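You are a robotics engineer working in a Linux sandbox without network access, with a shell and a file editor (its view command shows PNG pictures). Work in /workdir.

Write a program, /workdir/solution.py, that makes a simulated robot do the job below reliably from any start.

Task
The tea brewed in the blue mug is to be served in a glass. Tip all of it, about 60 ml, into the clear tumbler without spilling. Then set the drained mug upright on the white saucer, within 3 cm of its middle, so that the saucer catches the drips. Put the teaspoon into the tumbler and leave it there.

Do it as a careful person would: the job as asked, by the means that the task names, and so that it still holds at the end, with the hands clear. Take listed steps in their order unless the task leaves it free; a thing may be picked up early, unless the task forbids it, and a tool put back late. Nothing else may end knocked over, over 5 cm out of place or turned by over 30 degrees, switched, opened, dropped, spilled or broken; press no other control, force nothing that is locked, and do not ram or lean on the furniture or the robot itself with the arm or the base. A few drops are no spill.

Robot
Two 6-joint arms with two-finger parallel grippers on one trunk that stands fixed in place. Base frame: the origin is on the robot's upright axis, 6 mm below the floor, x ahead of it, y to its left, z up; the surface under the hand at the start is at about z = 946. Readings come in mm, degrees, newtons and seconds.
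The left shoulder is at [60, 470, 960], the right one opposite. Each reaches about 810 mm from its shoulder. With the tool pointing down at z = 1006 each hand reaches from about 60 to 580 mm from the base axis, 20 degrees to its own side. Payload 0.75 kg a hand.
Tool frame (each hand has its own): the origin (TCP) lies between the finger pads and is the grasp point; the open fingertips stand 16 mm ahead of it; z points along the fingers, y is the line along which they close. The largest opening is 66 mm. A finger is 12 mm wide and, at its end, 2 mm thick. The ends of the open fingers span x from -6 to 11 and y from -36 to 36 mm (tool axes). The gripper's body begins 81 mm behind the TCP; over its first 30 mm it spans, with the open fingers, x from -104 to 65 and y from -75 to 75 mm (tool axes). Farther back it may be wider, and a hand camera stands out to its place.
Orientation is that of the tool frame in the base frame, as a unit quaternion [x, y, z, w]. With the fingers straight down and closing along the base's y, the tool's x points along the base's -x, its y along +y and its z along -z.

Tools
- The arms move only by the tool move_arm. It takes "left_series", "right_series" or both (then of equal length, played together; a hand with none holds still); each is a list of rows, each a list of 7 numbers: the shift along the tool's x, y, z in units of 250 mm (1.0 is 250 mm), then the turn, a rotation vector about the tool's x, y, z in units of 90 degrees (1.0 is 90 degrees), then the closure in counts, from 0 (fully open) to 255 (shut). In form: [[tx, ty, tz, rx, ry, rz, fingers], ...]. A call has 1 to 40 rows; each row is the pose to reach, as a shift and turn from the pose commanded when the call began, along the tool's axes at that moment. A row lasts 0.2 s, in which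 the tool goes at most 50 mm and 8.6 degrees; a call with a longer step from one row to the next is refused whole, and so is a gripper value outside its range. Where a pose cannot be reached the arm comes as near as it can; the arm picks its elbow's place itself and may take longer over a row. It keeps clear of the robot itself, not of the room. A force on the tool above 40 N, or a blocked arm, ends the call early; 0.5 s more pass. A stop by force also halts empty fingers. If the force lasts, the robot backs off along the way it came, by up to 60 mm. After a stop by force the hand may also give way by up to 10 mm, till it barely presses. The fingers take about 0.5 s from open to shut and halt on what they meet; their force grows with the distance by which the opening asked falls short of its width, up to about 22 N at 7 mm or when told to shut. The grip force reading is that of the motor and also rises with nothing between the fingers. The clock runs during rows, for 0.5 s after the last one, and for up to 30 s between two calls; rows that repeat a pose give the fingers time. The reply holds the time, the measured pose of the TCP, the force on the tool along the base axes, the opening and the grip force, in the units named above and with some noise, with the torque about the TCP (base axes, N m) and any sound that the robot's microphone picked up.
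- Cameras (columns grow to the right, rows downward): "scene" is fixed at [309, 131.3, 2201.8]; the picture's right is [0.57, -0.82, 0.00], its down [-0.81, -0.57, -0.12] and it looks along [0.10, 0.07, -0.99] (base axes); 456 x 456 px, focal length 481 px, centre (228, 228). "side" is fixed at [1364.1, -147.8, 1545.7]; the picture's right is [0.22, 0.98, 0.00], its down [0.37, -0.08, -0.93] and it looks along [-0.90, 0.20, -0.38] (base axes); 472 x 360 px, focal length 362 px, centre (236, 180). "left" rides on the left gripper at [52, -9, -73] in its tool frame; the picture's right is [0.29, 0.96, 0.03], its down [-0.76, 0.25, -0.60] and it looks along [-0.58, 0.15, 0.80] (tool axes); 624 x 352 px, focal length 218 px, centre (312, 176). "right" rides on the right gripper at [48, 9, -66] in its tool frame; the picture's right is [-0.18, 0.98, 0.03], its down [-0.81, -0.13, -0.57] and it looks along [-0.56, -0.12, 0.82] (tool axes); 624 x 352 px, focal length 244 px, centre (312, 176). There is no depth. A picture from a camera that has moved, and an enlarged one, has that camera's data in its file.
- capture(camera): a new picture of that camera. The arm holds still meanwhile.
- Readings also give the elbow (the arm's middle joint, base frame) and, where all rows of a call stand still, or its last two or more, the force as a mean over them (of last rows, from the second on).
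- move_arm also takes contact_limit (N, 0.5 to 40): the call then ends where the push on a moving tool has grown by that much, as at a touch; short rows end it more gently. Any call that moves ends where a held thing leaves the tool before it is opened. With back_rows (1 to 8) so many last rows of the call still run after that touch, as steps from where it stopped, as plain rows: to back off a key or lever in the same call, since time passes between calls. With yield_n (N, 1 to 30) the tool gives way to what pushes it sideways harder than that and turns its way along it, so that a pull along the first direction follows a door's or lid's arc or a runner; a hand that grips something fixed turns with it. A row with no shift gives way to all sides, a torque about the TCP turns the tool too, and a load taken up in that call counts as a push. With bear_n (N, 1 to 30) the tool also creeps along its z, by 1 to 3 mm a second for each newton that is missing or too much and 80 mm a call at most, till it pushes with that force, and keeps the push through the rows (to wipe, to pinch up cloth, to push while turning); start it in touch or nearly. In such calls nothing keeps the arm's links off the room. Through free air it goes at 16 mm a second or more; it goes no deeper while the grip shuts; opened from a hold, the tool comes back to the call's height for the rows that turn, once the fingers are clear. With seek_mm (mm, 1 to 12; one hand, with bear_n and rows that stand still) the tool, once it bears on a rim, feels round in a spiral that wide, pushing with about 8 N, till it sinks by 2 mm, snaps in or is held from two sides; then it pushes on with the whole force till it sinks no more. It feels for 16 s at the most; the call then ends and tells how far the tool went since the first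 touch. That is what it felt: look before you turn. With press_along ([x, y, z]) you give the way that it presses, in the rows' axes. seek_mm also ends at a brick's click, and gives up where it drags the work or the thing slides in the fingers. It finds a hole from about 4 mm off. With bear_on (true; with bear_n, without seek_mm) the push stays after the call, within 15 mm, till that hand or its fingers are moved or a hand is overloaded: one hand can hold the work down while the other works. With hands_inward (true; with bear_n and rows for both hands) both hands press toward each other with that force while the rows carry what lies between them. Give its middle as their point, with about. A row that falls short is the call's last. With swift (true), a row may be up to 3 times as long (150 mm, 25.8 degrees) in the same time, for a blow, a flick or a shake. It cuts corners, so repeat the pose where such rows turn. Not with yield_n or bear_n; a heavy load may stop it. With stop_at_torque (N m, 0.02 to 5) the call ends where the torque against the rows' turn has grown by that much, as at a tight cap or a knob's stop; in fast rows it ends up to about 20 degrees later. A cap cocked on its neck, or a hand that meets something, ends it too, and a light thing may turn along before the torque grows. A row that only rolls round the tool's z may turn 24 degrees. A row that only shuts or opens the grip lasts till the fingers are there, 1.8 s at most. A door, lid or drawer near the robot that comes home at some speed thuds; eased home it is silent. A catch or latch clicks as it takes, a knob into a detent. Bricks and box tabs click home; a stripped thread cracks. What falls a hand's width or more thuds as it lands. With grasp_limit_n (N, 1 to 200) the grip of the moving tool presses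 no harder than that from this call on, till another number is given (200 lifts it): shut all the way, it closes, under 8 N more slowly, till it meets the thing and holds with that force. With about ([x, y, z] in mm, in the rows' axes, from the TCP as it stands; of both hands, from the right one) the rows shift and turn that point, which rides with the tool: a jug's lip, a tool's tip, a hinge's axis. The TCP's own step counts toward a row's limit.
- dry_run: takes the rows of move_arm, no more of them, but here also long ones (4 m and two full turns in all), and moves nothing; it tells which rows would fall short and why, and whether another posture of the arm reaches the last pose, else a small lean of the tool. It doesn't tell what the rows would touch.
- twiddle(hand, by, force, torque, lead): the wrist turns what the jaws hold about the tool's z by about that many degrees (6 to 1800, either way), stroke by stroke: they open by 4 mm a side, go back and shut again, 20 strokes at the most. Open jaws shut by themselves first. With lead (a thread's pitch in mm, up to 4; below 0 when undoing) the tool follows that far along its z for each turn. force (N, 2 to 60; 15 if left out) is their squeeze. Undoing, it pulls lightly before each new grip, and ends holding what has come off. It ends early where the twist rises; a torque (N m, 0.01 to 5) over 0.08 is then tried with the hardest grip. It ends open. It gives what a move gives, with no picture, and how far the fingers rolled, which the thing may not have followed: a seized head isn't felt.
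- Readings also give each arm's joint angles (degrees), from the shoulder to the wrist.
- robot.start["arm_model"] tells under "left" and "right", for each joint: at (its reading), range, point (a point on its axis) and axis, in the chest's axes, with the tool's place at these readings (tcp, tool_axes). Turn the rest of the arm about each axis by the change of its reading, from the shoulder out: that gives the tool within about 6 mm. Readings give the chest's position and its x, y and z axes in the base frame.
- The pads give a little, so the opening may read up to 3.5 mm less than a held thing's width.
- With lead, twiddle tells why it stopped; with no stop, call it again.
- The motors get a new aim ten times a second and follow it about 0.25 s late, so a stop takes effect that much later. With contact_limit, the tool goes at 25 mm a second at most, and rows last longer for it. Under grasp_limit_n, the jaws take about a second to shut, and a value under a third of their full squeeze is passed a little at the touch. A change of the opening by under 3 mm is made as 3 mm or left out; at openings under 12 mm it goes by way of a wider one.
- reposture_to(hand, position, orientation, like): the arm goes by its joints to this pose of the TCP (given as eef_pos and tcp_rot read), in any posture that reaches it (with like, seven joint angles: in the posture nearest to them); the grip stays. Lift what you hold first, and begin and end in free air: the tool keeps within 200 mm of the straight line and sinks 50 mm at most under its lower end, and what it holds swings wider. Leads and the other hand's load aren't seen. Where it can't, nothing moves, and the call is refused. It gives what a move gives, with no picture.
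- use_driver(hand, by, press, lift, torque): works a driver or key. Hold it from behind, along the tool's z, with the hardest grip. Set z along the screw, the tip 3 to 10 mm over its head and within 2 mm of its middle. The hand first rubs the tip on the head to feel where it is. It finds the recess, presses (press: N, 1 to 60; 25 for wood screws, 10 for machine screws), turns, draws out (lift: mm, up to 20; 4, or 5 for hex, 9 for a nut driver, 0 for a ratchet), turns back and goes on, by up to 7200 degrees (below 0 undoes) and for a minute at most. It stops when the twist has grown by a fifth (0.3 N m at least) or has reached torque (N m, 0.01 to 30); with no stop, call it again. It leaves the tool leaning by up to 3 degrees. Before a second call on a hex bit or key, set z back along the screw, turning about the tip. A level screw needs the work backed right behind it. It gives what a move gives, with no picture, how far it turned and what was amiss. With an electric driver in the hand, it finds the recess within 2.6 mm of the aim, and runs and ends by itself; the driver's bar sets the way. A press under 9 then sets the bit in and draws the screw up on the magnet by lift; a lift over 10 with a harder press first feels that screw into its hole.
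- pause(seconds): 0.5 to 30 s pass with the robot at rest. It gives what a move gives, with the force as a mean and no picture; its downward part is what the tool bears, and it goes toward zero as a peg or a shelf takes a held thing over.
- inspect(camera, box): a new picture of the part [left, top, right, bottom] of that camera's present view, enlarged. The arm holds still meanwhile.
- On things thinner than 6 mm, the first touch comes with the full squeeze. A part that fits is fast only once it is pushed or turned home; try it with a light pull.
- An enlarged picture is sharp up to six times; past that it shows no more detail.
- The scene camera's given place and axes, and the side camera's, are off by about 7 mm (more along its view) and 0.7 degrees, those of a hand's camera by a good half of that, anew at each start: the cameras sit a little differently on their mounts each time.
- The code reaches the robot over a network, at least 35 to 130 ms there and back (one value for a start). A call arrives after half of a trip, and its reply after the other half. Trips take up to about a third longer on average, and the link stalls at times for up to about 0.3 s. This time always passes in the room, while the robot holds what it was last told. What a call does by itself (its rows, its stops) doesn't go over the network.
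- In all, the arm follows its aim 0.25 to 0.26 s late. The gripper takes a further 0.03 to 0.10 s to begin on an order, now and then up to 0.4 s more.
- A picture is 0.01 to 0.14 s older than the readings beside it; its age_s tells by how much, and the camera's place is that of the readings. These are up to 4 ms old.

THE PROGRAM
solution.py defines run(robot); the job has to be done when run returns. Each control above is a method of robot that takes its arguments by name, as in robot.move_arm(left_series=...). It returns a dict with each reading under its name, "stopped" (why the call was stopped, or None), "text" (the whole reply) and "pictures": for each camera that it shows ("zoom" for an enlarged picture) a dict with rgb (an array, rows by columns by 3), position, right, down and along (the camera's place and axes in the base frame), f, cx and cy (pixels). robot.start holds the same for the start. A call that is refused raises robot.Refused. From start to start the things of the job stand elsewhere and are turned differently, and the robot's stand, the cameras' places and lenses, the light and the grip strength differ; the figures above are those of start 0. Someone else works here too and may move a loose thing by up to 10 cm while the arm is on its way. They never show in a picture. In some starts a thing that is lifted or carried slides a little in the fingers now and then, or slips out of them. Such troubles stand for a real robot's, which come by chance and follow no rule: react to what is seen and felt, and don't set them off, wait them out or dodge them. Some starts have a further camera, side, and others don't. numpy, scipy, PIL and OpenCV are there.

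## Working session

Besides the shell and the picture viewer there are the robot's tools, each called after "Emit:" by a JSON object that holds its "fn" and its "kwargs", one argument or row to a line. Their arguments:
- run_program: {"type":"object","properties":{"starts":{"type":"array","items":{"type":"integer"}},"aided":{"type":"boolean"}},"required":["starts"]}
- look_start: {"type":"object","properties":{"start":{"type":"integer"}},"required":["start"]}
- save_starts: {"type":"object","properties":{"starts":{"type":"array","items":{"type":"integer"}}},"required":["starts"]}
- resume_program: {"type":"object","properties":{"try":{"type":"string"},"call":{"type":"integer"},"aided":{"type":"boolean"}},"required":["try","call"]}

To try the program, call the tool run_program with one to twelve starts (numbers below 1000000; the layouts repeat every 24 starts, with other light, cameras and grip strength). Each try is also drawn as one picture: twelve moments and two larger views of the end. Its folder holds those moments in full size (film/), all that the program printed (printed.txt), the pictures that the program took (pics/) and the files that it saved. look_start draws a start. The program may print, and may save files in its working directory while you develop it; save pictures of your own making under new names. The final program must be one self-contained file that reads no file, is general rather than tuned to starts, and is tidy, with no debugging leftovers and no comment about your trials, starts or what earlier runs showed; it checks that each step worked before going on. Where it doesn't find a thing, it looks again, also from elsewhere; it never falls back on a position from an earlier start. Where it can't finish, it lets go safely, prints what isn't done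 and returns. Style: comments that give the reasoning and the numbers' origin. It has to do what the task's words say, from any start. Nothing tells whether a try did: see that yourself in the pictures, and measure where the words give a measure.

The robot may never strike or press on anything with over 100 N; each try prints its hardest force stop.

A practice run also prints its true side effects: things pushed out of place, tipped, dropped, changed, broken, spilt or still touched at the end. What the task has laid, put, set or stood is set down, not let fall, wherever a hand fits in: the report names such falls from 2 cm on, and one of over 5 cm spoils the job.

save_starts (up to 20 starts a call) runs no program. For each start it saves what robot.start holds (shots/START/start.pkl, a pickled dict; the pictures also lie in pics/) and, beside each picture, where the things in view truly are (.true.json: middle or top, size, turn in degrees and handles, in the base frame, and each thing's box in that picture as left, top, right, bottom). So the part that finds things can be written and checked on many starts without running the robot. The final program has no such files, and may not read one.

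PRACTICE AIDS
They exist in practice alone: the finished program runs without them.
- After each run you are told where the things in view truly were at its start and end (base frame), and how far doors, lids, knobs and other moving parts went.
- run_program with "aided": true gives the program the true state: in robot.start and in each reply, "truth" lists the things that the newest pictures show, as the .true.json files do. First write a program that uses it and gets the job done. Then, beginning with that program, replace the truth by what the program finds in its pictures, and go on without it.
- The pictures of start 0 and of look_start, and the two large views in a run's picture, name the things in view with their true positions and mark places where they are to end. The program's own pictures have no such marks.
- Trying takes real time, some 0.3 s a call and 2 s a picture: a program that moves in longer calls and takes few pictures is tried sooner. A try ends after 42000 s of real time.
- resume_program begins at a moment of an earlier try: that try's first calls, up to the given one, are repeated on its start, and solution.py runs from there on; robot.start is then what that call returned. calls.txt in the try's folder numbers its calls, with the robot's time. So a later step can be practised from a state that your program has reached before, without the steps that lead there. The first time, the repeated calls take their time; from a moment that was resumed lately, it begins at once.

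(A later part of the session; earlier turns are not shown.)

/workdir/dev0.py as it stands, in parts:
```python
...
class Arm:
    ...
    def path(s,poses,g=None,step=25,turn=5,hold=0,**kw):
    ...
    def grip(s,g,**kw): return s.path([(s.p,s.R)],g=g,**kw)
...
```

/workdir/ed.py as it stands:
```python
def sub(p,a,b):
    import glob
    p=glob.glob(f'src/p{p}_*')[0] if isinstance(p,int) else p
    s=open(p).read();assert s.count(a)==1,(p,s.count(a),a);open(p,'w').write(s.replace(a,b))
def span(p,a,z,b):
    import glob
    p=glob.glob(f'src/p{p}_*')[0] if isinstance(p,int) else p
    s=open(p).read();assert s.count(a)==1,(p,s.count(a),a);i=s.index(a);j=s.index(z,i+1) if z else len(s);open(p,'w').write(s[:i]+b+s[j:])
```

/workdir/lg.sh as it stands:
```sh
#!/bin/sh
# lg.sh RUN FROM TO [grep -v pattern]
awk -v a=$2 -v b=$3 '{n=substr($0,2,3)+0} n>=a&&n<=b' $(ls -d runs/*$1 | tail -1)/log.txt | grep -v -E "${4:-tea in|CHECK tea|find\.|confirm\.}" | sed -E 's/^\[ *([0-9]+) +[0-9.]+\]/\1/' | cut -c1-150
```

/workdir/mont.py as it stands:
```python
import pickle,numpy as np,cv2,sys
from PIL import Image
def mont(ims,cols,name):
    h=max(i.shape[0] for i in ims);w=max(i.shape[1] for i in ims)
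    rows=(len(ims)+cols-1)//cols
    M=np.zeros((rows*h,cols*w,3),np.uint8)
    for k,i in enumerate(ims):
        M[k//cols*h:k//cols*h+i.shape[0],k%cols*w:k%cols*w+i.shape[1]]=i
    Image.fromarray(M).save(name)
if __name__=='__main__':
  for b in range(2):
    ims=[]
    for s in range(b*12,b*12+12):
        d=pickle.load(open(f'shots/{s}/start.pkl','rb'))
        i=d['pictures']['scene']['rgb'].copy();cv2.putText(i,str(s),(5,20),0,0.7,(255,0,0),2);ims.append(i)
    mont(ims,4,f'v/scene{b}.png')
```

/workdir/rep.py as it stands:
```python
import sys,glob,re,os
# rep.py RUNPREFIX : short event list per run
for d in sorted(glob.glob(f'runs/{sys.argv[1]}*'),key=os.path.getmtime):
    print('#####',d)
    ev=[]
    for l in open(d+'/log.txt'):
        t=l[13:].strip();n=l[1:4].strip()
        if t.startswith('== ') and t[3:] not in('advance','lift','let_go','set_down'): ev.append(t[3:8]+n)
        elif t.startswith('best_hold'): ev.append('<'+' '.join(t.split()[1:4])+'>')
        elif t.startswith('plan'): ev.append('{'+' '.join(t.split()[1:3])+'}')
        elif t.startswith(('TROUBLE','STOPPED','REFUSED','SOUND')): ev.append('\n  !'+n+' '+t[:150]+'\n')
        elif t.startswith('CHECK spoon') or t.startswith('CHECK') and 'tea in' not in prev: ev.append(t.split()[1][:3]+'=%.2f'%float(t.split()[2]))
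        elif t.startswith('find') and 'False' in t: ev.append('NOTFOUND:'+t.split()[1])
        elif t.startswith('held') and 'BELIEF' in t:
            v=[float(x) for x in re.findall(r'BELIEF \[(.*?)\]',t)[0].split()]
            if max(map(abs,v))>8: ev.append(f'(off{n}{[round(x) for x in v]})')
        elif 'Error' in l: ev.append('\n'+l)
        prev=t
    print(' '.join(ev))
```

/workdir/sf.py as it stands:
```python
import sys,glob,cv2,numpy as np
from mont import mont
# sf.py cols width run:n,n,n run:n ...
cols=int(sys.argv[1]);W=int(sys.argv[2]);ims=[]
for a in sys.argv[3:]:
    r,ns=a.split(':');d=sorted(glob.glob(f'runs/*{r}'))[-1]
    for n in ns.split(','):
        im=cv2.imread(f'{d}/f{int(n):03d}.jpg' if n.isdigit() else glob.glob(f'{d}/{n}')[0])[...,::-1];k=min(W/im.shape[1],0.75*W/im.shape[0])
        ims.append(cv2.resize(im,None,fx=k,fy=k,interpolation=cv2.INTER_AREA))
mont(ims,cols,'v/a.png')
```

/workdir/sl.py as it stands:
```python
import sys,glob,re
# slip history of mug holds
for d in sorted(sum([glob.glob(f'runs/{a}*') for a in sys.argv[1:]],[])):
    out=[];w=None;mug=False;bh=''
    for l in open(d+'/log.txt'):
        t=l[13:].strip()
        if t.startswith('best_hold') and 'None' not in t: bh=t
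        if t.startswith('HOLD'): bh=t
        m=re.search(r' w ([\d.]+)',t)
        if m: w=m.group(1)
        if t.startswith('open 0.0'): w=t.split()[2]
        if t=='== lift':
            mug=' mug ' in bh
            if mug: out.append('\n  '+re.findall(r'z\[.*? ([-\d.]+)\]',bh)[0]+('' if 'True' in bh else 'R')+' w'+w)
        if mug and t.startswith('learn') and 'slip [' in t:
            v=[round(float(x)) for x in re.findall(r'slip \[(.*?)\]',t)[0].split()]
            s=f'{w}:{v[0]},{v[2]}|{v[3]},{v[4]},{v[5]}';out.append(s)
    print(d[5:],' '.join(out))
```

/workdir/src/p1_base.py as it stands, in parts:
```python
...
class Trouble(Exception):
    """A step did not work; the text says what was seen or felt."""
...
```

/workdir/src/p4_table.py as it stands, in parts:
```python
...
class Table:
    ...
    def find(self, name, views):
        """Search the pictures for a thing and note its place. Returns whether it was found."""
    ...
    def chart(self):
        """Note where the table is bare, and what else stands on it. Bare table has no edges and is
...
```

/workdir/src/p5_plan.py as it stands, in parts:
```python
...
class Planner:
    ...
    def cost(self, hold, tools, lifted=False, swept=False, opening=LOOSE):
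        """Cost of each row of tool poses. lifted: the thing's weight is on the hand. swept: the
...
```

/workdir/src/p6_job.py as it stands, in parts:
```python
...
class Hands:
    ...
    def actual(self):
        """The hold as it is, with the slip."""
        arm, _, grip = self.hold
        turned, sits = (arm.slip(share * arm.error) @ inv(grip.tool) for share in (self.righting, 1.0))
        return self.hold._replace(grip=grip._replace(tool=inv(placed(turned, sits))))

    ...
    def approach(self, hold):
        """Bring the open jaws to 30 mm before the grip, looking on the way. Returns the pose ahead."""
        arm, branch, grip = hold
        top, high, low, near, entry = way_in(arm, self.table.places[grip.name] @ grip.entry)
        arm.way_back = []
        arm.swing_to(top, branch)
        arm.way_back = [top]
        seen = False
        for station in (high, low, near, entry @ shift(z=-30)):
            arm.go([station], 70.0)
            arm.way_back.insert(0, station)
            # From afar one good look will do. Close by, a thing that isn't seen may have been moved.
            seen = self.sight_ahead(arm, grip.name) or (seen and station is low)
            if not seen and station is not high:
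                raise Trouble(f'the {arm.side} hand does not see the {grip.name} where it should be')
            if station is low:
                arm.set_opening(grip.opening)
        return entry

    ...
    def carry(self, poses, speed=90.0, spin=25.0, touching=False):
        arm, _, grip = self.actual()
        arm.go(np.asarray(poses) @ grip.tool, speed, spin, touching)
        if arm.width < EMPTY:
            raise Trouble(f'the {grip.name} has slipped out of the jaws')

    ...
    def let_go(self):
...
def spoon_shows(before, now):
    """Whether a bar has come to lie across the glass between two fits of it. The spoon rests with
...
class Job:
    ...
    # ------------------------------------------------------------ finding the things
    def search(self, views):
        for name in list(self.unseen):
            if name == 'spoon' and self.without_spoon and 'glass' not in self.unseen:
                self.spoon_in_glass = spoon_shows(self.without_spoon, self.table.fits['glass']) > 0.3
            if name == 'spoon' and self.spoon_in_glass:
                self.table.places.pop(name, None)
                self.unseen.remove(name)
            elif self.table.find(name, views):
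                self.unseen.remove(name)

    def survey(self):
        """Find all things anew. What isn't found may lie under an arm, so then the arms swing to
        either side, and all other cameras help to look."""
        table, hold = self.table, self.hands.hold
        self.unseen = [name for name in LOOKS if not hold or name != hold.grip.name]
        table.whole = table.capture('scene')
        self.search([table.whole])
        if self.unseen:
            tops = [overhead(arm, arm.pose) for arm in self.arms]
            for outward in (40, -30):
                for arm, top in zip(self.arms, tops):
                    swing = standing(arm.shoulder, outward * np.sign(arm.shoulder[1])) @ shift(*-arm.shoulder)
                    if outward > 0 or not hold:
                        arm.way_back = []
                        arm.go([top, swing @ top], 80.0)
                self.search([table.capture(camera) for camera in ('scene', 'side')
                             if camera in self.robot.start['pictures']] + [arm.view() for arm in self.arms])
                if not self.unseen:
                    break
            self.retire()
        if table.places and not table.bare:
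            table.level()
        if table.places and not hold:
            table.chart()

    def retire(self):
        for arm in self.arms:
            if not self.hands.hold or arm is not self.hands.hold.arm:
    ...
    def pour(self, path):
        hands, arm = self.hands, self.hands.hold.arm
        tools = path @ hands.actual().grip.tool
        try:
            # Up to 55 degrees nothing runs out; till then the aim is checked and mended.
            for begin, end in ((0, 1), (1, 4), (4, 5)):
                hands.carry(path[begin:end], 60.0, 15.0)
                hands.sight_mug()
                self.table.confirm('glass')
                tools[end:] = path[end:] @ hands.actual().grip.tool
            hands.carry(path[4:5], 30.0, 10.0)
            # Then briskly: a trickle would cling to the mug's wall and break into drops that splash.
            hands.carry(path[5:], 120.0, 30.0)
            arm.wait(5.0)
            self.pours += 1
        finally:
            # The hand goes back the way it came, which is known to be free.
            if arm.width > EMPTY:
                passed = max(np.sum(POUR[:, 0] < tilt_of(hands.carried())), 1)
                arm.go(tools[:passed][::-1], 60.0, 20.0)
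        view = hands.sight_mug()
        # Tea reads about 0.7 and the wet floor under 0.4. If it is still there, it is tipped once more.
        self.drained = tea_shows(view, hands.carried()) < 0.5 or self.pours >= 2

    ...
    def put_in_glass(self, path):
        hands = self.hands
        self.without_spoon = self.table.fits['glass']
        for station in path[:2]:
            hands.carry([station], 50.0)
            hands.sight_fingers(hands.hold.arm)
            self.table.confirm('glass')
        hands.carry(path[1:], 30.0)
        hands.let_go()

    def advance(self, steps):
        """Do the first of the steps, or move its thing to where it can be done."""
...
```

```bash
cd /workdir && ./lg.sh 035_start33 44 71 'fit ' | cut -c1-170 | head -70; echo; ./lg.sh 035_start68 68 104 'fit ' | cut -c1-170 | head -70
```

```text
44   learn right d [0 0.4 0.2 0 0 0] res [-0.8 1.4 0.6 0.1 -0.1 0.7] slip [0.1 -0.3 6.6 -2.2 28.0 -6.5] sc 5.7
44   held mug [588.1 -37.4 1039.1] tilt 0.4 yaw -63.6 TRUE-BELIEF [-1.1 3.1 -0.1]
44 CHECK tea_shows 0.27425718307495117
44 == advance
44 plan 6.47 0.09722322915491877 (2, '[442 -136 946]')
44 plan 6.25 0.09722322915491877 (2, '[620 -240 940]')
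46    TRUTH blue mug [469, -154, 1014] -95 24 [953, 1075] [[467, -207, 1023]]
46  move r 14 at [454 -204 1020] off [1.4 1.5 -6.4 -0.8 -0.1 0.4] q [52 8 108 -72 51 124] w 7.8 
46   held mug [456.0 -208.5 1030.8] tilt 0.8 yaw -109.6 TRUE-BELIEF [-2.0 4.2 -0.8]
46 == stand_on_saucer
47    TRUTH blue mug [467, -156, 1017] -95 24 [956, 1077] [[466, -209, 1025]]
47  move r 1 at [452 -206 1022] off [0 -0.7 -4.0 -0.5 -0.2 0.2] q [52 8 108 -72 51 124] w 7.8 
47   held mug [454.5 -210.8 1033.2] tilt 0.5 yaw -109.8 TRUE-BELIEF [-1.6 4.5 -1.2]
48   learn right d [2.2 1.7 0.4 0.5 -0.5 0.4] res [-0.5 0 -3.4 0.1 -1.4 0.1] slip [1.0 0.1 7.4 -2.8 23.2 -6.8] sc 6.5
48   held mug [455.9 -208.1 1032.3] tilt 1.1 yaw -109.6 TRUE-BELIEF [-3.0 1.8 -0.3]
50    TRUTH blue mug [460, -157, 1004] -95 24 [943, 1065] [[458, -210, 1013]]
50  move r 2 at [447 -205 1010] off [-1.0 -0.1 -0.5 -0.4 -0.3 0.3] q [53 8 110 -73 51 126] w 7.8 
50   held mug [448.6 -209.3 1019.9] tilt 0.5 yaw -109.7 TRUE-BELIEF [-3.6 2.0 0.1]
51   learn right d [0.5 -0.4 -0.3 0 -0.1 0.1] res [-0.2 -0.1 -2.1 -0.1 -1.1 0.6] slip [0.8 0.3 8.6 -3.3 19.6 -7.1] sc 6.2
51   held mug [449.4 -209.5 1018.9] tilt 0.9 yaw -109.7 TRUE-BELIEF [-4.4 2.2 1.1]
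52 == set_down
53    TRUTH blue mug [457, -157, 998] -95 25 [937, 1060] [[455, -210, 1008]]
53  move r 1 at [444 -205 1005] off [0.2 -0.9 0.1 -0.6 -0.2 0.5] q [53 8 111 -72 51 127] w 7.8 
54    TRUTH blue mug [457, -156, 996] -95 25 [935, 1057] [[455, -210, 1004]]
54  move r 2 at [444 -205 1001] off [0 -0.2 0.7 -0.1 -0.5 0.0] q [53 9 111 -73 51 128] w 7.8 T
55    TRUTH blue mug [458, -157, 995] -96 25 [936, 1055] [[455, -211, 1003]]
55  move r 2 at [444 -205 1000] off [0.1 -0.7 3.1 0.2 -1.1 -0.1] q [53 9 112 -74 51 130] w 7.4 T
56  move r 3 at [445 -206 999] off [1.0 -0.9 6.4 0.5 -1.2 -0.5] q [53 9 112 -74 51 130] w 7.1 T
57    TRUTH blue mug [459, -157, 996] -97 26 [936, 1055] [[456, -210, 1003]]
57 == let_go
58    TRUTH blue mug [439, -157, 989] -99 6 [935, 1042] [[431, -210, 994]]
58  move r 12 at [428 -205 990] off [0.9 -1.0 3.2 0.7 -0.6 -0.3] q [56 8 115 -77 52 136] w 8.7 T
59    TRUTH blue mug [439, -155, 988] -99 5 [937, 1040] [[432, -208, 996]]
59  open 18.0 18.6
60  move r 8 at [388 -201 1007] off [-0.4 -2.1 -1.7 -0.2 -0.2 -0.1] q [62 4 117 -72 58 133] w 18.6 
61  open 0.0 0.0
62  move r 5 at [369 -195 1040] off [0.4 1.0 1.6 0.3 -0.5 0.3] q [65 0 115 -69 62 128] w 0.0 
63  move r 9 at [367 -195 1180] off [-1.5 1.1 -0.4 0.4 -0.2 0.4] q [65 -6 94 -59 75 103] w 0.0 
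64  open 66.0 66.0
65  swing r at [301 -471 1160] off [0.7 -0.6 1.7 -0.4 -0.5 -0.3] q [1 -19 91 -1 107 0]
65 == survey
67 find saucer ('[441.6 -136.3 940.0]', '0.0', 'above', '0.6')
68 find glass ('[502.0 119.7 940.0]', '0.0', 'above', '0.2')
70 find mug ('[433.4 -137.4 946.0]', '-99.9', 'above', '8.6')
71 find spoon ('[474.4 292.8 940.0]', '136.0', 'above', '20.3')
71   tea in mug
71 CHECK tea_shows 0.28450727462768555
71   tea in glass
71 CHECK tea_shows 0.5718941688537598
71 == advance
71 best_hold 3.32 left 1 spoon p[-26 0 16] z[0 0 -1.0] x[1.0 0 0.0] serves=True
71 best_hold 1.38 left 1 spoon p[-11 2 18] z[0 -0.24 -0.97] x[1.0 0 0.0] serves=True
71 HOLD left 1 spoon p[-26 0 16] z[0 0 -1.0] x[1.0 0 0.0] serves=True
71 == take

68 == lift
69    TRUTH blue mug [445, -4, 1039] -113 4 [987, 1091] [[425, -53, 1049]]
69  move l 7 at [428 -42 1028] off [-1.0 -2.5 0.5 -1.1 -0.3 0.5] q [-67 34 61 56 54 -52] w 9.0 
69   held mug [418.3 -42.4 1040.4] tilt 1.1 yaw -118.0 TRUE-BELIEF [11.9 -5.1 -0.4]
70   learn left d [2.7 -2.3 0.1 -0.4 -0.2 0.3] res [1.0 0 2.0 0 -0.3 1.6] slip [-0.7 0 1.7 0.8 4.8 -1.6] sc 6.2
70   held mug [423.6 -45.7 1040.9] tilt 4.4 yaw -115.7 TRUE-BELIEF [6.6 -1.7 -0.9]
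70 plan 3.85 1.0 (1, '[544 15 1122]')
70 plan 7.16 0.5 (1, '[380 240 940]')
72    TRUTH blue mug [498, -37, 1024] -113 41 [943, 1105] [[485, -74, 1062]]
72  move l 4 at [482 -69 1039] off [0.5 0.4 11.0 -2.0 -0.7 0.9] q [-61 37 57 53 38 -39] w 23.0 
72   held mug [473.9 -67.9 1050.9] tilt 2.2 yaw -129.1 TRUE-BELIEF [16.3 -0.5 2.1]
72 == pour
73    TRUTH blue mug [507, -32, 1041] -119 23 [975, 1106] [[484, -79, 1055]]
73  move l 1 at [483 -68 1032] off [1.4 0.9 4.0 -1.5 -0.2 0.7] q [-61 38 57 52 37 -38] w 8.2 
73   held mug [474.9 -67.5 1043.9] tilt 1.5 yaw -129.4 TRUE-BELIEF [14.3 -6.0 2.1]
74    TRUTH blue mug [507, -32, 1040] -119 23 [975, 1106] [[484, -79, 1055]]
74   learn left d [1.2 -0.6 -1.6 0.1 0.3 0.5] res [0.7 -1.4 -1.9 0.4 0.4 1.2] slip [-1.4 0 7.1 5.3 22.4 -7.8] sc 5.7
74   held mug [484.6 -72.5 1042.8] tilt 18.1 yaw -122.0 TRUE-BELIEF [4.6 -0.9 3.2]
76    TRUTH blue mug [523, -4, 1095] -121 46 [1015, 1175] [[508, -33, 1138]]
76  move l 19 at [508 -32 1111] off [2.5 -0.3 -3.9 -1.0 0 0.4] q [-52 25 73 74 10 -92] w 6.5 
76   held mug [510.6 -27.4 1122.6] tilt 45.8 yaw -130.2 TRUE-BELIEF [2.6 0 6.4]
77    TRUTH blue mug [523, -4, 1096] -121 46 [1016, 1175] [[508, -33, 1139]]
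77   learn left d [-2.7 0.8 -0.3 0.9 -0.9 -1.2] res [0.2 0.2 1.7 0.9 1.1 -0.3] slip [-1.4 0.2 7.3 2.3 29.7 -9.8] sc 5.9
77   held mug [509.4 -27.9 1123.3] tilt 45.7 yaw -122.8 TRUE-BELIEF [3.8 0.4 6.7]
79    TRUTH blue mug [535, 2, 1102] -130 56 [1027, 1177] [[521, -16, 1151]]
79  move l 5 at [518 -18 1122] off [-0.8 -1.6 -6.9 -0.6 0.5 -0.3] q [-50 24 77 147 11 -175] w 6.5 
79   held mug [522.0 -11.6 1133.6] tilt 55.8 yaw -130.2 TRUE-BELIEF [4.2 1.1 8.4]
80    TRUTH blue mug [535, 2, 1103] -130 56 [1028, 1178] [[520, -16, 1151]]
80   learn left d [0 0.2 0.5 -0.1 0 0.0] res [0.4 0.1 1.9 -1.3 -1.3 -1.6] slip [-1.6 0.2 7.2 2.5 30.6 -9.8] sc 6.2
80   held mug [522.2 -11.3 1134.4] tilt 55.9 yaw -129.9 TRUE-BELIEF [2.9 0.9 7.6]
82    TRUTH blue mug [537, 5, 1108] -130 56 [1033, 1183] [[522, -13, 1157]]
82  move l 2 at [519 -15 1128] off [0.8 1.6 -0.7 -0.7 0.1 -0.1] q [-50 24 77 146 12 -173] w 6.2 
82   held mug [523.5 -8.3 1139.8] tilt 55.6 yaw -130.7 TRUE-BELIEF [3.7 0.9 8.2]
82  move l 13 at [519 -15 1128] off [-66.3 -78.3 -40.7 42.9 -36.5 0.1] q [-50 24 77 146 12 -173] w 6.2 
82 TROUBLE in carry the left arm cannot go that way
83    TRUTH blue mug [503, -31, 1050] -117 26 [982, 1117] [[482, -79, 1065]]
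83  move l 18 at [483 -68 1038] off [1.5 1.1 9.6 -2.0 -0.5 0.2] q [-61 37 57 52 37 -39] w 6.0 
83 == recover
84    TRUTH blue mug [502, -31, 1044] -116 26 [976, 1112] [[482, -79, 1060]]
84  move l 1 at [483 -68 1033] off [-0.3 0.4 -5.1 -0.6 0.6 0.5] q [-61 37 58 52 37 -40] w 6.0 
84   held mug [484.9 -72.8 1045.6] tilt 23.9 yaw -116.2 TRUE-BELIEF [2.3 -0.7 5.4]
84 == survey
85    TRUTH blue mug [502, -31, 1043] -116 26 [975, 1111] [[482, -79, 1059]]
86 find saucer ('[538.9 -175.6 940.0]', '0.0', 'above', '0.2')
87 find glass ('[591.2 71.6 940.0]', '0', 'above', '-1.2')
88 find spoon ('[450.7 126.6 940.0]', '-16.0', 'above', '12.0')
88   tea in mug
88 CHECK tea_shows 0.5931386947631836
88   tea in glass
88 CHECK tea_shows -0.0016274452209472656
88 == advance
88 plan 4.56 1.0 (1, '[544 15 1122]')
88 plan 12.04 0.19312946463530156 (1, '[380 240 940]')
90    TRUTH blue mug [510, -34, 1050] -115 3 [998, 1101] [[488, -82, 1061]]
90  move l 5 at [492 -74 1032] off [-0.3 0.5 4.8 -1.5 0.3 0.1] q [-63 42 65 106 41 -86] w 6.0 
90   held mug [489.4 -78.0 1044.9] tilt 1.6 yaw -114.9 TRUE-BELIEF [3.8 1.6 7.1]
90 == pour
91    TRUTH blue mug [510, -34, 1048] -115 3 [997, 1099] [[488, -82, 1059]]
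91  move l 1 at [492 -74 1030] off [-0.4 -0.1 3.3 -1.6 0.1 0.0] q [-63 42 65 106 41 -86] w 6.0 
91   held mug [489.2 -78.6 1043.4] tilt 1.6 yaw -115.0 TRUE-BELIEF [3.9 2.1 6.6]
92   learn left d [0.2 0.4 1.2 -0.6 0.3 0.1] res [1.0 0.4 3.9 -0.3 0.4 -0.3] slip [-1.8 0.2 7.1 3.5 31.4 -10.4] sc 6.4
92   held mug [489.7 -77.9 1045.0] tilt 3.0 yaw -115.2 TRUE-BELIEF [3.5 1.5 5.0]
94    TRUTH blue mug [531, -12, 1093] -110 47 [1012, 1173] [[522, -44, 1136]]
94  move l 16 at [522 -44 1109] off [1.8 -1.4 -2.9 -0.8 -0.4 0.2] q [-56 32 60 68 27 -87] w 6.0 
94   held mug [525.4 -39.4 1121.9] tilt 45.4 yaw -109.6 TRUE-BELIEF [1.8 0.9 5.1]
95   learn left d [-0.2 -0.1 0.3 -0.1 0 -0.1] res [0.2 0 0.8 0 0.4 -0.5] slip [-1.7 0.2 7.0 3.9 33.4 -10.4] sc 6.2
95   held mug [525.6 -39.5 1122.3] tilt 46.1 yaw -109.0 TRUE-BELIEF [1.6 1.1 4.7]
97    TRUTH blue mug [539, 0, 1096] -106 56 [1015, 1177] [[535, -26, 1144]]
97  move l 4 at [532 -28 1118] off [-0.2 -0.9 -7.8 -0.2 -0.1 0.3] q [-54 31 61 63 25 -90] w 6.0 
97   held mug [537.8 -22.0 1130.7] tilt 55.1 yaw -104.9 TRUE-BELIEF [2.4 1.5 4.3]
```

```bash
cd /workdir && PYTHONPATH=. python3 - <<'EOF'
from ed import *
span(6,'    def search(self, views):','    def survey(self):','''    def find_spoon(self, views):
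        """Look first where it ought to be. One that slipped out of the jaws may have fallen into the glass."""
        shows = bool(self.without_spoon and 'glass' not in self.unseen
                     and spoon_shows(self.without_spoon, self.table.fits['glass']) > 0.3)
        on_table = not (shows and self.spoon_in_glass) and self.table.find('spoon', views)
        self.spoon_in_glass = shows and not on_table
        if self.spoon_in_glass:
            self.table.places.pop('spoon', None)
        return on_table or shows

    def search(self, views):
        for name in list(self.unseen):
            if self.find_spoon(views) if name == 'spoon' else self.table.find(name, views):
                self.unseen.remove(name)

''')
sub(6,'''            table.chart()
''','''            table.chart()
        if self.drained and not (hold or self.unseen or self.spoon_in_glass):
            self.without_spoon = table.fits['glass']
''')
sub(6,'''        self.without_spoon = self.table.fits['glass']
        for station''','''        for station''')
sub(6,'''        hands.carry(path[1:], 30.0)
        hands.let_go()
''','''        hands.carry(path[1:], 30.0)
        hands.let_go()
        self.spoon_in_glass = True
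''')
sub(6,'''                tools[end:] = path[end:] @ hands.actual().grip.tool
''','''                tools[end:] = path[end:] @ hands.actual().grip.tool
                if np.isinf(self.planner.cost(hands.actual(), tools[None, end:], lifted=True)[0]):
                    raise Trouble('the mug has slid too far in the fingers to be tipped this way')
''')
EOF
./lg.sh 035_start60 50 64 | cut -c1-170 | head -50; python3 sl.py 035 | cut -c1-260; python3 rep.py 035 | cut -c200-600
```

```text
51 find mug ('[500.8 6.7 940.0]', '-116.3', 'above', '2.1')
52 find spoon ('[473.8 160.3 940.0]', '85.3', 'above', '7.4')
52 == advance
52 best_hold 3.39 left 1 mug p[69 8 44] z[-0.17 0.87 -0.46] x[-0.3 -0.48 -0.82] serves=True
52 best_hold 3.82 right 1 mug p[68 8 43] z[-0.2 0.82 -0.54] x[-0.28 -0.57 -0.77] serves=True
52 HOLD left 1 mug p[69 8 44] z[-0.17 0.87 -0.46] x[-0.3 -0.48 -0.82] serves=True
52 == take
53  swing l at [403 -8 1181] off [0.4 0.8 1.4 -0.3 0.1 0.3] q [-66 17 65 47 53 -32]
54  move l 7 at [407 -19 1094] off [-0.1 0.9 0.5 0 -0.2 0] q [-66 19 78 58 43 -48] w 66.0 
56   fit 22 approach.sight_ahead v0.55 s0.48 blue [0.3 -2.5 0.8 0.3 0.1 0.4]
56   fit 22 approach.sight_ahead v0.58 s0.47 blue [-3.4 -0.2 0 -1.1 -1.1 1.6]
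56   fit 22 approach.sight_ahead v0.56 s0.49 blue [-0.9 -3.4 0 -0.3 1.0 -0.8]
57  move l 4 at [410 -26 1040] off [-0.7 1.6 1.0 -0.1 -0.3 0.0] q [-66 23 83 67 39 -60] w 66.0 
59   fit 24 approach.sight_ahead v0.80 s0.51 blue [1.3 -2.0 2.0 -0.6 -3.3 0.5]
59   fit 24 approach.sight_ahead v0.79 s0.51 blue [5.6 -3.5 1.6 0.7 -2.9 0.4]
59   fit 24 approach.sight_ahead v0.78 s0.48 blue [-0.1 -0.6 1.4 0.1 -2.9 -1.1]
59 TROUBLE in take the left hand does not see the mug where it should be
60  move l 1 at [411 -28 1039] off [0 -1.0 0.6 -0.4 -0.5 0.1] q [-66 23 83 68 39 -60] w 66.0 
61  move l 9 at [402 -9 1180] off [-0.7 -0.5 -0.1 -0.5 -0.6 0.2] q [-66 17 66 48 52 -33] w 66.0 
62  open 66.0 66.0
63  swing l at [300 471 1158] off [-0.1 0.4 0.6 0.2 -0.7 0.2] q [0 -20 91 0 108 0]
63 == survey
035_start25 
  -0.54 w9.4 8.1:-1,2|2,10,-4 8.1:-1,2|2,11,-4 
  -0.46 w7.5 7.5:0,0|-1,3,1 7.5:0,0|-1,4,1 7.5:0,0|-1,5,1 7.5:0,0|-1,5,1 7.3:0,-1|0,6,1 7.3:0,-1|0,6,1 7.3:0,-1|0,6,0
035_start26 
  -0.54 w9.6 8.0:-1,2|3,5,-4 7.0:-2,2|5,11,-4 7.0:-3,1|2,16,-5 7.0:-3,1|2,18,-4 6.7:-3,2|3,17,-4 6.7:-4,3|2,21,-5 6.7:-4,3|2,22,-5
035_start31 
  -0.62 w10.1 8.8:-2,2|4,12,-4 8.8:-2,2|4,13,-6 8.7:-2,1|3,14,-7 8.7:-2,1|3,14,-8 7.8:-2,2|0,22,-10 7.8:-2,2|-1,24,-10 7.8:-2,2|-1,24,-10
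035_start33 
  -0.54 w9.6 9.3:-2,6|12,21,-1 9.3:-1,9|12,22,-1 9.3:0,8|10,22,-2 9.0:0,8|9,24,-2 7.8:0,7|-2,28,-6 7.8:1,7|-3,23,-7 7.8:1,9|-3,20,-7
035_start36 
  -0.54 w9.2 8.4:-1,1|3,6,0 8.4:-1,1|2,6,-1 
  -0.54 w10.8 9.2:-1,4|0,9,-7 9.2:-2,5|-1,10,-9 9.2:-2,5|-1,10,-9 9.2:-2,5|-1,9,-9 9.1:-2,6|-2,11,-10 9.1:-2,6|-2,12,-10 
  -0.46 w8.3 7.8:0,1|1,5,1 7.8:-1,1|0,6,1 7.8:-1,1|1,5,0
035_start40 
  -0.46 w8.2 7.7:-1,2|-6,6,-4 7.7:-1,2|-6,9,-6 7.6:0,4|-7,11,-7 7.6:1,4|-7,11,-7 7.4:1,4|-8,14,-8 6.4:2,2|-6,12,-7 6.4:2,2|-5,11,-7
035_start42 
  -0.46 w9.2 8.8:-1,2|-7,-4,0 8.8:-1,2|-6,3,-3 8.6:-1,2|-5,5,-4 8.4:-1,3|-4,8,-4 8.2:-1,3|-1,10,-4 8.2:-1,3|0,10,-4 8.2:-1,4|0,11,-4
035_start43 
  -0.54 w9.7 8.4:-1,1|4,10,-6 8.2:-1,2|3,11,-6 8.2:-1,3|2,11,-5 8.2:-1,3|2,11,-5 8.2:-2,4|1,12,-7 8.2:-2,4|2,10,-6 8.2:-2,4|2,10,-5
035_start44 
  -0.62 w9.6 8.4:-1,2|3,6,-4 8.4:-1,1|2,10,-5 
  -0.46 w7.6 7.6:0,0|0,6,2 7.6:-1,0|-1,7,2 6.8:-1,-2|-11,18,-6 6.8:0,-2|-12,18,-6 6.8:0,-2|-12,18,-6 6.8:0,-1|-12,18,-6 
  -0.54 w9.2 8.0:0,1|2,10,-5 8.0:-1,2|1,10,-5 
  -0.46 w8.0 8.0:-1,1|2,7,-1 8.0:-1,1|3,8,0 8.0:-1,1|3,8,0
035_start47 
  -0.54 w9.3 8.7:-1,3|7,18,-4 6.4:-4,4|-1,30,-9 6.4:-2,4|-1,31,-9 6.4:-3,5|-1,31,-9 6.1:-2,5|-1,34,-9 6.1:-2,5|-2,35,-9 
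  -0.54 w9.3 8.7:-1,1|0,4,-1 7.5:-1,2|3,12,-3 7.5:-1,2|2,13,-4
035_start60 
  -0.54 w9.0 8.0:-1,1|4,9,-4 8.0:-2,2|4,7,-7 
  -0.46 w8.5 7.5:-1,2|4,10,0 7.5:-1,2|3,11,0 
  -0.46 w7.5 7.5:0,0|0,4,0 7.5:-1,1|-1,2,-2 7.5:-1,0|-1,6,0 7.5:-1,0|-2,7,1 7.5:-1,0|-1,7,0 7.5:-1,2|-2,5,2 
  -0.54 w9.2 7.8:-1,2|6,11,-2 7.8:-1,2|5,10,-3 7.8:-1,2|5,11,-4
035_start68 
  -0.62 w9.5 8.8:-1,1|6,6,-5 8.8:-2,2|6,9,-5 
  -0.54 w9.5 9.0:-1,2|1,5,-2 8.2:-1,7|5,22,-8 6.5:-1,7|2,30,-10 6.5:-2,7|2,31,-10 6.0:-2,7|4,31,-10 6.0:-2,7|4,33,-10 6.0:-2,7|4,34,-10 5.8:-2,6|5,35,-10 5.8:-2,8|4,31,-7 
  -0.54 w9.0 8.8:-1,2|0,5,-2 7.5:-1,2|3,12,-4 
  -0.46 w7.8 7.8:0,0|-1,4,2 7.8:0,0|-1,4,1 7.8:0,0|-1,4,1

1> <1.38 left 1> take71 {3.17 1.0} {1.31 1.0} put_i103 surve119 spo=0.63 leave124

ft 1> take73 {6.54 1.0} {6.77 1.0} put_i103 (off106[-8, 4, 4]) surve119 spo=0.63 leave124

(off106[-10, -2, 1]) (off108[-10, -2, 1]) (off110[-10, -3, 2]) surve117 spo=0.68 leave122

} put_i151 surve167 spo=0.40 leave172

1.29 1.0} put_i155 surve171 spo=0.63 leave176





f81[2, -3, 9]) (off84[3, 0, 11]) tea=0.19 {6.53 1.0} {1.23 0.5} put_a87 surve104 <0.54 right 1> take110 {0.62 0.0} stand133 surve153 <4.48 left 1> <3.1 left 1> take159 {4.3 1.0} {3.62 1.0} put_i189 surve205 spo=0.47 leave210



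0} put_a150 surve167 <2.05 right 1> take173 (off195[4, 9, 1]) {0.62 0.5} stand198 surve218 <4.77 left 1> <3.6 left 1> take224 {4.45 1.0} {3.79 1.0} put_i255 surve271 spo=0.62 leave276

 {10.17 0.0} put_a87 surve101 <8.77 right 1> <1.52 left 1> take107 (off127[5, -12, 2]) {inf 0.0} {1.4 0.5} put_a128 surve147 <0.55 right 1> take153 {1.03 0.0} stand176 surve195 <2.09 left 1> take201 {1.85 1.0} put_i232 surve248 spo=0.42 leave253



{8.49 1.0} (off214[-3, 9, -4]) put_i214 (off215[-3, 9, -4]) surve230 spo=0.57 leave235

 1.0} put_a101 surve118 <1.84 left 1> take124 {0.93 1.0} 













, 2]) pour72 (off73[14, -6, 2]) (off79[4, 1, 8]) (off82[4, 1, 8]) 

0.0} {1.07 0.5} put_a147 surve164 <0.55 right 1> take170 {0.65 0.5} stand193 surve213 <1.96 left 1> take219 {1.92 1.0} put_i249 surve265 spo=0.63 leave270
```

```bash
cd /workdir && python3 sf.py 2 700 035_start60:22,24; ./lg.sh 035_start60 63 90 | grep -v 'move\|TRUTH' | cut -c1-170 | head -50; grep -m3 -n "TRUTH blue" runs/035_start60/log.txt | tail -1
```

```text
63  swing l at [300 471 1158] off [-0.1 0.4 0.6 0.2 -0.7 0.2] q [0 -20 91 0 108 0]
63 == survey
65 find saucer ('[410.4 -172.0 940.0]', '0.0', 'above', '-4.4')
66 find glass ('[620.3 93.6 940.0]', '0', 'above', '0.1')
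68 find mug ('[500.8 6.7 940.0]', '-116.3', 'above', '2.0')
69 find spoon ('[473.8 160.4 940.0]', '85.4', 'above', '7.0')
69 == advance
69 best_hold 4.21 left 1 mug p[69 8 44] z[-0.17 0.87 -0.46] x[-0.3 -0.48 -0.82] serves=True
69 best_hold 5.38 left 1 mug p[68 8 43] z[-0.2 0.82 -0.54] x[-0.28 -0.57 -0.77] serves=True
69 HOLD left 1 mug p[69 8 44] z[-0.17 0.87 -0.46] x[-0.3 -0.48 -0.82] serves=True
69 == take
70  swing l at [389 11 1180] off [-0.2 1.0 0.4 -0.2 0 0.2] q [-69 17 65 54 63 -42]
73   fit 31 approach.sight_ahead v0.75 s0.19 blue [-3.2 2.7 0.8 2.1 0.4 0.7]
73   fit 31 approach.sight_ahead v0.60 s0.53 blue [0.2 1.5 -0.6 0.7 0 1.9]
73   fit 31 approach.sight_ahead v0.61 s0.54 blue [-2.3 2.3 1.5 0.9 1.1 -1.6]
76   fit 33 approach.sight_ahead v0.86 s0.79 blue [-4.1 1.4 1.7 0.6 -2.1 -1.8]
76   fit 33 approach.sight_ahead v0.86 s0.82 blue [-3.5 2.3 2.2 0.6 -2.3 1.0]
76   fit 33 approach.sight_ahead v0.85 s0.76 blue [-5.8 1.4 2.0 0.4 -0.5 -3.2]
76   learn left d [5.6 21.3 -14.1 -0.2 2.1 3.1] res [1.6 0 0.4 0.4 -0.2 0.1] slip  sc 3.4
77  open 24.0 23.8
80   fit 35 approach.sight_ahead v0.68 s0.90 blue [2.0 1.2 1.4 1.7 -2.3 -1.0]
80   fit 35 approach.sight_ahead v0.68 s0.89 blue [2.2 1.9 0.4 1.5 -2.1 2.3]
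80   fit 35 approach.sight_ahead v0.67 s0.89 blue [2.1 1.3 1.3 1.9 -2.3 -4.3]
80   learn left d [0.7 -0.9 -0.5 -0.7 0.8 0.8] res [0.8 0.5 0.3 1.0 -1.6 -0.2] slip  sc 2.5
83   fit 37 approach.sight_ahead v0.62 s0.93 blue [0.5 0.7 0.9 0.9 -1.6 0.3]
83   fit 37 approach.sight_ahead v0.63 s0.93 blue [0.4 0.6 1.1 0.8 -1.6 2.9]
83   fit 37 approach.sight_ahead v0.62 s0.95 blue [0.4 1.0 0.9 1.0 -1.4 -2.0]
83   learn left d [0 0 0.7 -0.3 0.3 -0.3] res [0.5 0.3 0 0.7 -1.1 1.8] slip  sc 2.1
87  open 0.0 8.5
88 == lift
89   held mug [462.5 -36.7 1040.1] tilt 1.4 yaw -115.8 TRUE-BELIEF [11.8 -1.6 -0.1]
90   fit 38 lift.sight_mug v1.00 s0.82 blue [0.6 -0.7 0 1.1 0.5 0.3]
90   learn left d [3.7 0.9 0.4 0.5 -0.1 0.7] res [0.4 -0.3 -1.3 0.4 -0.2 1.5] slip [-0.6 0.1 1.8 3.9 10.3 0.0] sc 5.9
90   held mug [470.2 -37.3 1041.8] tilt 10.4 yaw -114.7 TRUE-BELIEF [4.0 -1.1 -1.8]
90 plan 12.86 1.0 (3, '[547 81 1122]')
90 plan 6.54 0.0 (1, '[380 40 940]')
90 == put_aside
55:[ 25   18.7]    TRUTH blue mug [699, -180, 992] -88 1 [944, 1041] [[701, -233, 1001]]
```

View /workdir/v/a.png

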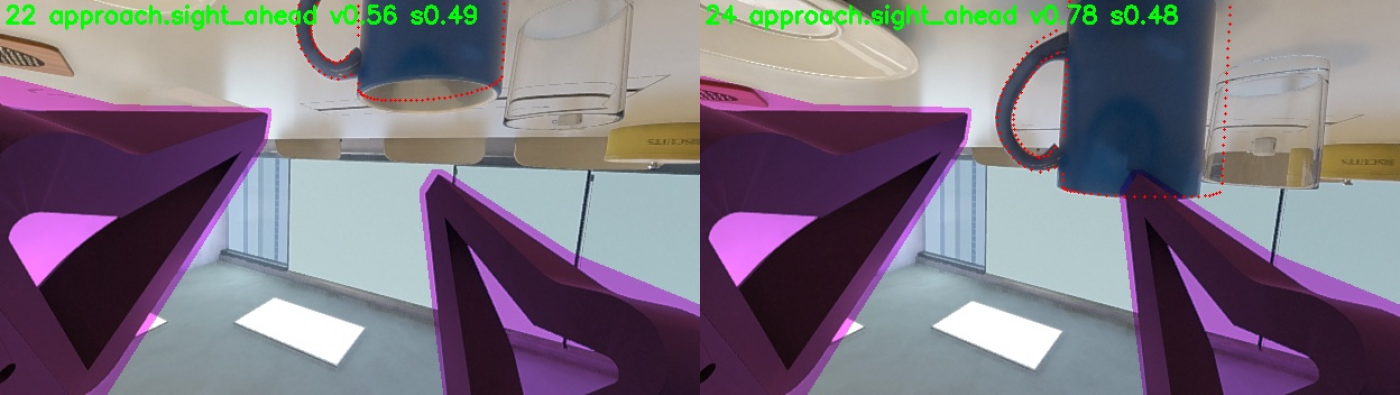

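```bash
cd /workdir && cat devhook.py | head -150; cat t18.py | head -50
```

```text
# ======================= dev hook
import pickle as _pk, traceback as _tb, time as _tm
_L=[];_F=open('log.txt','w');_S={'clock':0,'truth':{},'n':0,'job':None,'pic':0}
def _log(*a): print(f"[{_S['n']:3d} {_S['clock']:6.1f}]",*a,file=_F,flush=True)
def _r(v,d=1): return str((np.round(v,d) if d else np.round(v).astype(int)).tolist()).replace(', ',' ').replace('-0.0','0').replace('0.0 ','0 ')
_NM={'mug':'blue mug','glass':'tumbler','saucer':'saucer','spoon':'teaspoon'}
class _Robot:
    def __init__(s,r): s._r=r;s.start=r.start;s.Refused=r.Refused;s._note(r.start)
    def _note(s,o):
        _S['clock']=o.get('clock',_S['clock'])
        for t in o.get('truth') or []:
            old=_S['truth'].get(t['name'])
            if old is None or np.abs(np.subtract(old['centre'],t['centre'])).max()>0.9:
                _S['truth'][t['name']]=t
                if t['name'] in _NM.values() or old: _log('   TRUTH',t['name'],*[str(t.get(k,'')).replace('.0','') for k in('centre','yaw','tilt','foot_top_z','handles')])
    def __getattr__(s,k):
        f=getattr(s._r,k)
        def g(**kw):
            try: o=f(**kw)
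            except Exception as e: _log('REFUSED',k,e);raise
            _S['n']+=1;s._note(o)
            tx=o.get('text','')
            if o.get('stopped'): _log('STOPPED',k,o['stopped'])
            for key in o:
                if 'sound' in key and o[key]: _log('SOUND',o[key])
            _L.append((_S['n'],k,tx[:1500]))
            return o
        return g
def _wrap(cls,name,before=None,after=None):
    f=getattr(cls,name)
    def g(self,*a,**kw):
        b=before(self,*a,**kw) if before else None
        try: o=f(self,*a,**kw)
        except Trouble as e:
            if not getattr(e,'seen',0): e.seen=1;_log('TROUBLE in',name,e)
            raise
        if after: after(self,o,b,*a,**kw)
        return o
    setattr(cls,name,g)
def _fit(view,fit,b,look,guess,sigma,slack=4.0):
    who=[f.name for f in _tb.extract_stack() if f.name not in('g','_fit','fit','<genexpr>','<dictcomp>','<listcomp>')][-2:]
    if who[-1]=='find_mount': return
    im=(255*(view.rgb/255.)**.75).astype('u1');im[view.hidden>0,1]//=2;im=np.ascontiguousarray(im)
    for u,v in view.trace(look[0],fit.pose)[1]:
        if abs(u)<3000 and abs(v)<3000: cv2.circle(im,(int(round(u)),int(round(v))),1,(255,0,0),-1)
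    if not hasattr(view,'num'): _S['pic']+=1;view.num=_S['pic']
    tag=f"{view.num} {who[0]}.{who[1]} v{fit.in_view:.2f} s{fit.support:.2f}"
    cv2.putText(im,tag,(4,20),0,.7,(0,255,0),2);cv2.imwrite(f'f{view.num:03d}.jpg',im[...,::-1])
    _log('  fit',tag,look[1],_r(twist_between(guess,fit.pose)))
_wrap(View,'fit',None,_fit)
_wrap(Arm,'learn',lambda s,*a:s.pose,lambda s,o,b,expect,fit,view,sigma:_log('  learn',s.side,'d',_r(twist_between(b,s.pose)),'res',_r(twist_between(expect(s.error),fit.pose)),'slip',_r(s.error[9:]) if s.cargo.size else '','sc',_r(s.scatter())))
_wrap(Arm,'follow',None,lambda s,o,b,path,touching=False:_log(' move',s.side[0],len(path),'at',_r(s.pose[:3,3],0),'off',_r(twist_between(path[-1],s.pose)),'q',_r(s.q,0),'w',s.width,'T' if touching else ''))
_wrap(Arm,'swing_to',None,lambda s,o,b,pose,br:_log(' swing',s.side[0],'at',_r(s.pose[:3,3],0),'off',_r(twist_between(pose,s.pose)),'q',_r(s.q,0)))
_wrap(Arm,'set_opening',None,lambda s,o,b,w:_log(' open',w,s.width))
def _view(s,v,b):
    j=_S['job'];_pk.dump(dict(rgb=v.rgb,pose=v.pose,f=v.f,centre=v.centre,hidden=v.hidden,mount=s.mount,tool=s.pose,places=dict(j.table.places),grip=j.hands.hold and j.hands.hold.grip.tool,truth=dict(_S['truth']),width=s.width),open(f"h{_S['pic']+1:03d}.pkl",'wb'))
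_wrap(Arm,'view',None,_view)
_wrap(Table,'find',None,lambda s,o,b,name,*a:_log('find',name,o and (_r(s.places[name][:3,3]),_r(bearing(s.places[name][:3,0])),'above',_r(s.fits[name].above))))
_wrap(Table,'level',None,lambda s,o,b:_log('level',_r(s.rise),{k:_r(p[:2,3]) for k,p in s.places.items()}))
_wrap(Table,'confirm')
def _hd(h): return h and f"{h.arm.side} {h.branch} {h.grip.name} p{_r(h.grip.tool[:3,3],0)} z{_r(h.grip.tool[:3,2],2)} x{_r(h.grip.tool[:3,0],2)} serves={h.grip.firm}"
_wrap(Planner,'best_hold',None,lambda s,o,b,*a,**k:_log('best_hold',_r(o[0],2),_hd(o[1])))
def _car(j,*a,**k):
    if not j.hold: return
    P=j.carried();n=j.hold.grip.name;pt=(P@(shift(73,0,55) if n=='mug' else shift(0,0,7)))[:3,3];s=''
    t=_S['truth'].get(_NM[n]);g=_S['truth'].get('tumbler')
    if t and g:
        off=np.array([*g['centre'][:2],g['foot_top_z'][0]])-j.table.places['glass'][:3,3]
        try:
            tp=t['centre']
            if n=='mug':
                h=t['handles'];h=h[0] if isinstance(h,list) and not np.isscalar(h[0]) else h
                tp=h if not isinstance(h,dict) else [v for v in h.values() if isinstance(v,list) and len(v)==3][0]
            if n=='mug': A=j.hold.arm;pt=(A.pose@A.slip(A.error)@inv(j.hold.grip.tool)@shift(73,0,55))[:3,3]
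            s=f'TRUE-BELIEF {_r(np.array(tp)-off-pt)}'
            if n=='spoon': s+=f" TIP {_r(np.array(tp)+70*unit(np.subtract(tp,t['handles'][0]))-off-(P@shift(70,0,7))[:3,3],0)}"
        except Exception as e: s=repr(e)
    _log('  held',n,_r(pt),'tilt',_r(tilt_of(P)),'yaw',_r(bearing(P[:3,0])),s)
for _n in('carry','sight_mug','sight_fingers'): _wrap(Hands,_n,None,_car)
for _c in(Job,Hands):
  for _n in [k for k in vars(_c) if k in('take','pour','stand_on_saucer','put_in_glass','set_down','let_go','recover','survey','lift','put_aside','advance','leave')]:
    _wrap(_c,_n,(lambda n:lambda j,*a,**k:(isinstance(j,Job) and _S.update(job=j),_log('==',n)))(_n))
def _zoom(s,v,b,*a,**k):
    j=_S['job'];H=j.hands.hold
    if H and len(a)>2: _pk.dump(dict(jpg=cv2.imencode('.jpg',v.rgb,[1,95])[1],pose=v.pose,f=v.f,centre=v.centre,hidden=cv2.imencode('.png',v.hidden)[1],tool=H.arm.pose,carried=j.hands.carried(),name=H.grip.name,places=dict(s.places),truth=dict(_S['truth']),width=H.arm.width),open(f"z{_S['pic']+1:03d}.pkl",'wb'))
_wrap(Table,'zoom',None,_zoom)
def _fw(name):
    f=globals()[name]
    def g(*a):
        o=f(*a);_log('CHECK',name,o);return o
    globals()[name]=g
_fw('tea_shows');_fw('spoon_shows')
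def _sv(j,o,b):
    for k in('mug','glass'):
        if k in j.table.fits and k not in j.unseen: _log('  tea in',k);tea_shows(j.table.fits[k].view,j.table.fits[k].pose)
_wrap(Job,'survey',None,_sv)
_wrap(Hands,'plan',None,lambda s,o,b,g:_log('plan',_r(o.cost,2),o.righting,o.way and (len(o.way),_r(o.path[-1][:3,3],0))))
_run=run
def run(robot):
    try: _run(_Robot(robot))
    except Exception: _log(_tb.format_exc());print(_tb.format_exc()[-400:])
    _log('END');print('clock',_S['clock'],'calls',_S['n']);_pk.dump(_L,open('texts.pkl','wb'))
def _dump(h,goals):
    j=_S['job']
    _pk.dump(dict(arms=[{k:v for k,v in vars(a).items() if k!='robot'} for a in j.arms],places=dict(j.table.places),others=j.table.others,bare=(j.table.bare[0].pose,j.table.bare[0].f,j.table.bare[0].centre,j.table.bare[1].astype('f2')),hold=(j.arms.index(h.hold.arm),h.hold.branch,tuple(h.hold.grip)),drained=j.drained),open(f"p{_S['n']:03d}.pkl",'wb'))
_wrap(Hands,'plan',_dump)
_wrap(Hands,'take',lambda s,h:_log('HOLD',_hd(h)))
def _hv(h,arm):
    p=arm.robot.capture(camera=arm.side)['pictures'][arm.side];cv2.imwrite(f"s{_S['n']:03d}.jpg",p['rgb'][...,::-1],[1,95])
    _pk.dump(dict(f=p['f'],mount=arm.mount,tool=arm.pose,grip=h.hold.grip.tool,places=dict(h.table.places),truth=dict(_S['truth']),width=arm.width),open(f"s{_S['n']:03d}.pkl",'wb'))
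_wrap(Hands,'sight_fingers',_hv)
from t15 import *
look=LOOKS['spoon']
def loc(v,P,reach,blur,nd=7,yaws=(0,)):
    sight=v.trace(look[0],P)[0].mean(0)-v.pose[:3,3]
    g=v.search(look,[shift(*(d*unit(sight)))@P@turn('z',y) for y in yaws for d in np.linspace(-.7,.7,nd)*reach],reach*v.f/np.linalg.norm(sight),blur)[0][1]
    return v.fit(look,g,[8,8,8,3,3,4],6)
C=[c for c in cases(['023','025','026','027']) if c[3]>.15];C=sorted(C,key=lambda c:c[3])[:90];rng=np.random.default_rng(0)
R={}
for d,n,_,s in C:
    v,P=get(d,n);sh=v.shade('detail');v.shade=lambda k:sh
    Q=shift(*rng.normal(size=3)*4)@P
    F={'b2':loc(v,Q,28,2.),'b3':loc(v,Q,28,3.),'b2y':loc(v,Q,28,2.,5,(-3,0,3))}
    top=max(f.support for f in F.values())
    for k,f in F.items(): R.setdefault(k,[]).append((f.support,top-f.support))
    if min(f.support for f in F.values())<.55: print(d[5:],n,s,[round(f.support,2) for f in F.values()],round(f.in_view,2))
for k,r in R.items(): r=np.array(r);print(k,np.percentile(r[:,0],[5,10,25,50]).round(2),(r[:,1]>.12).sum())
```

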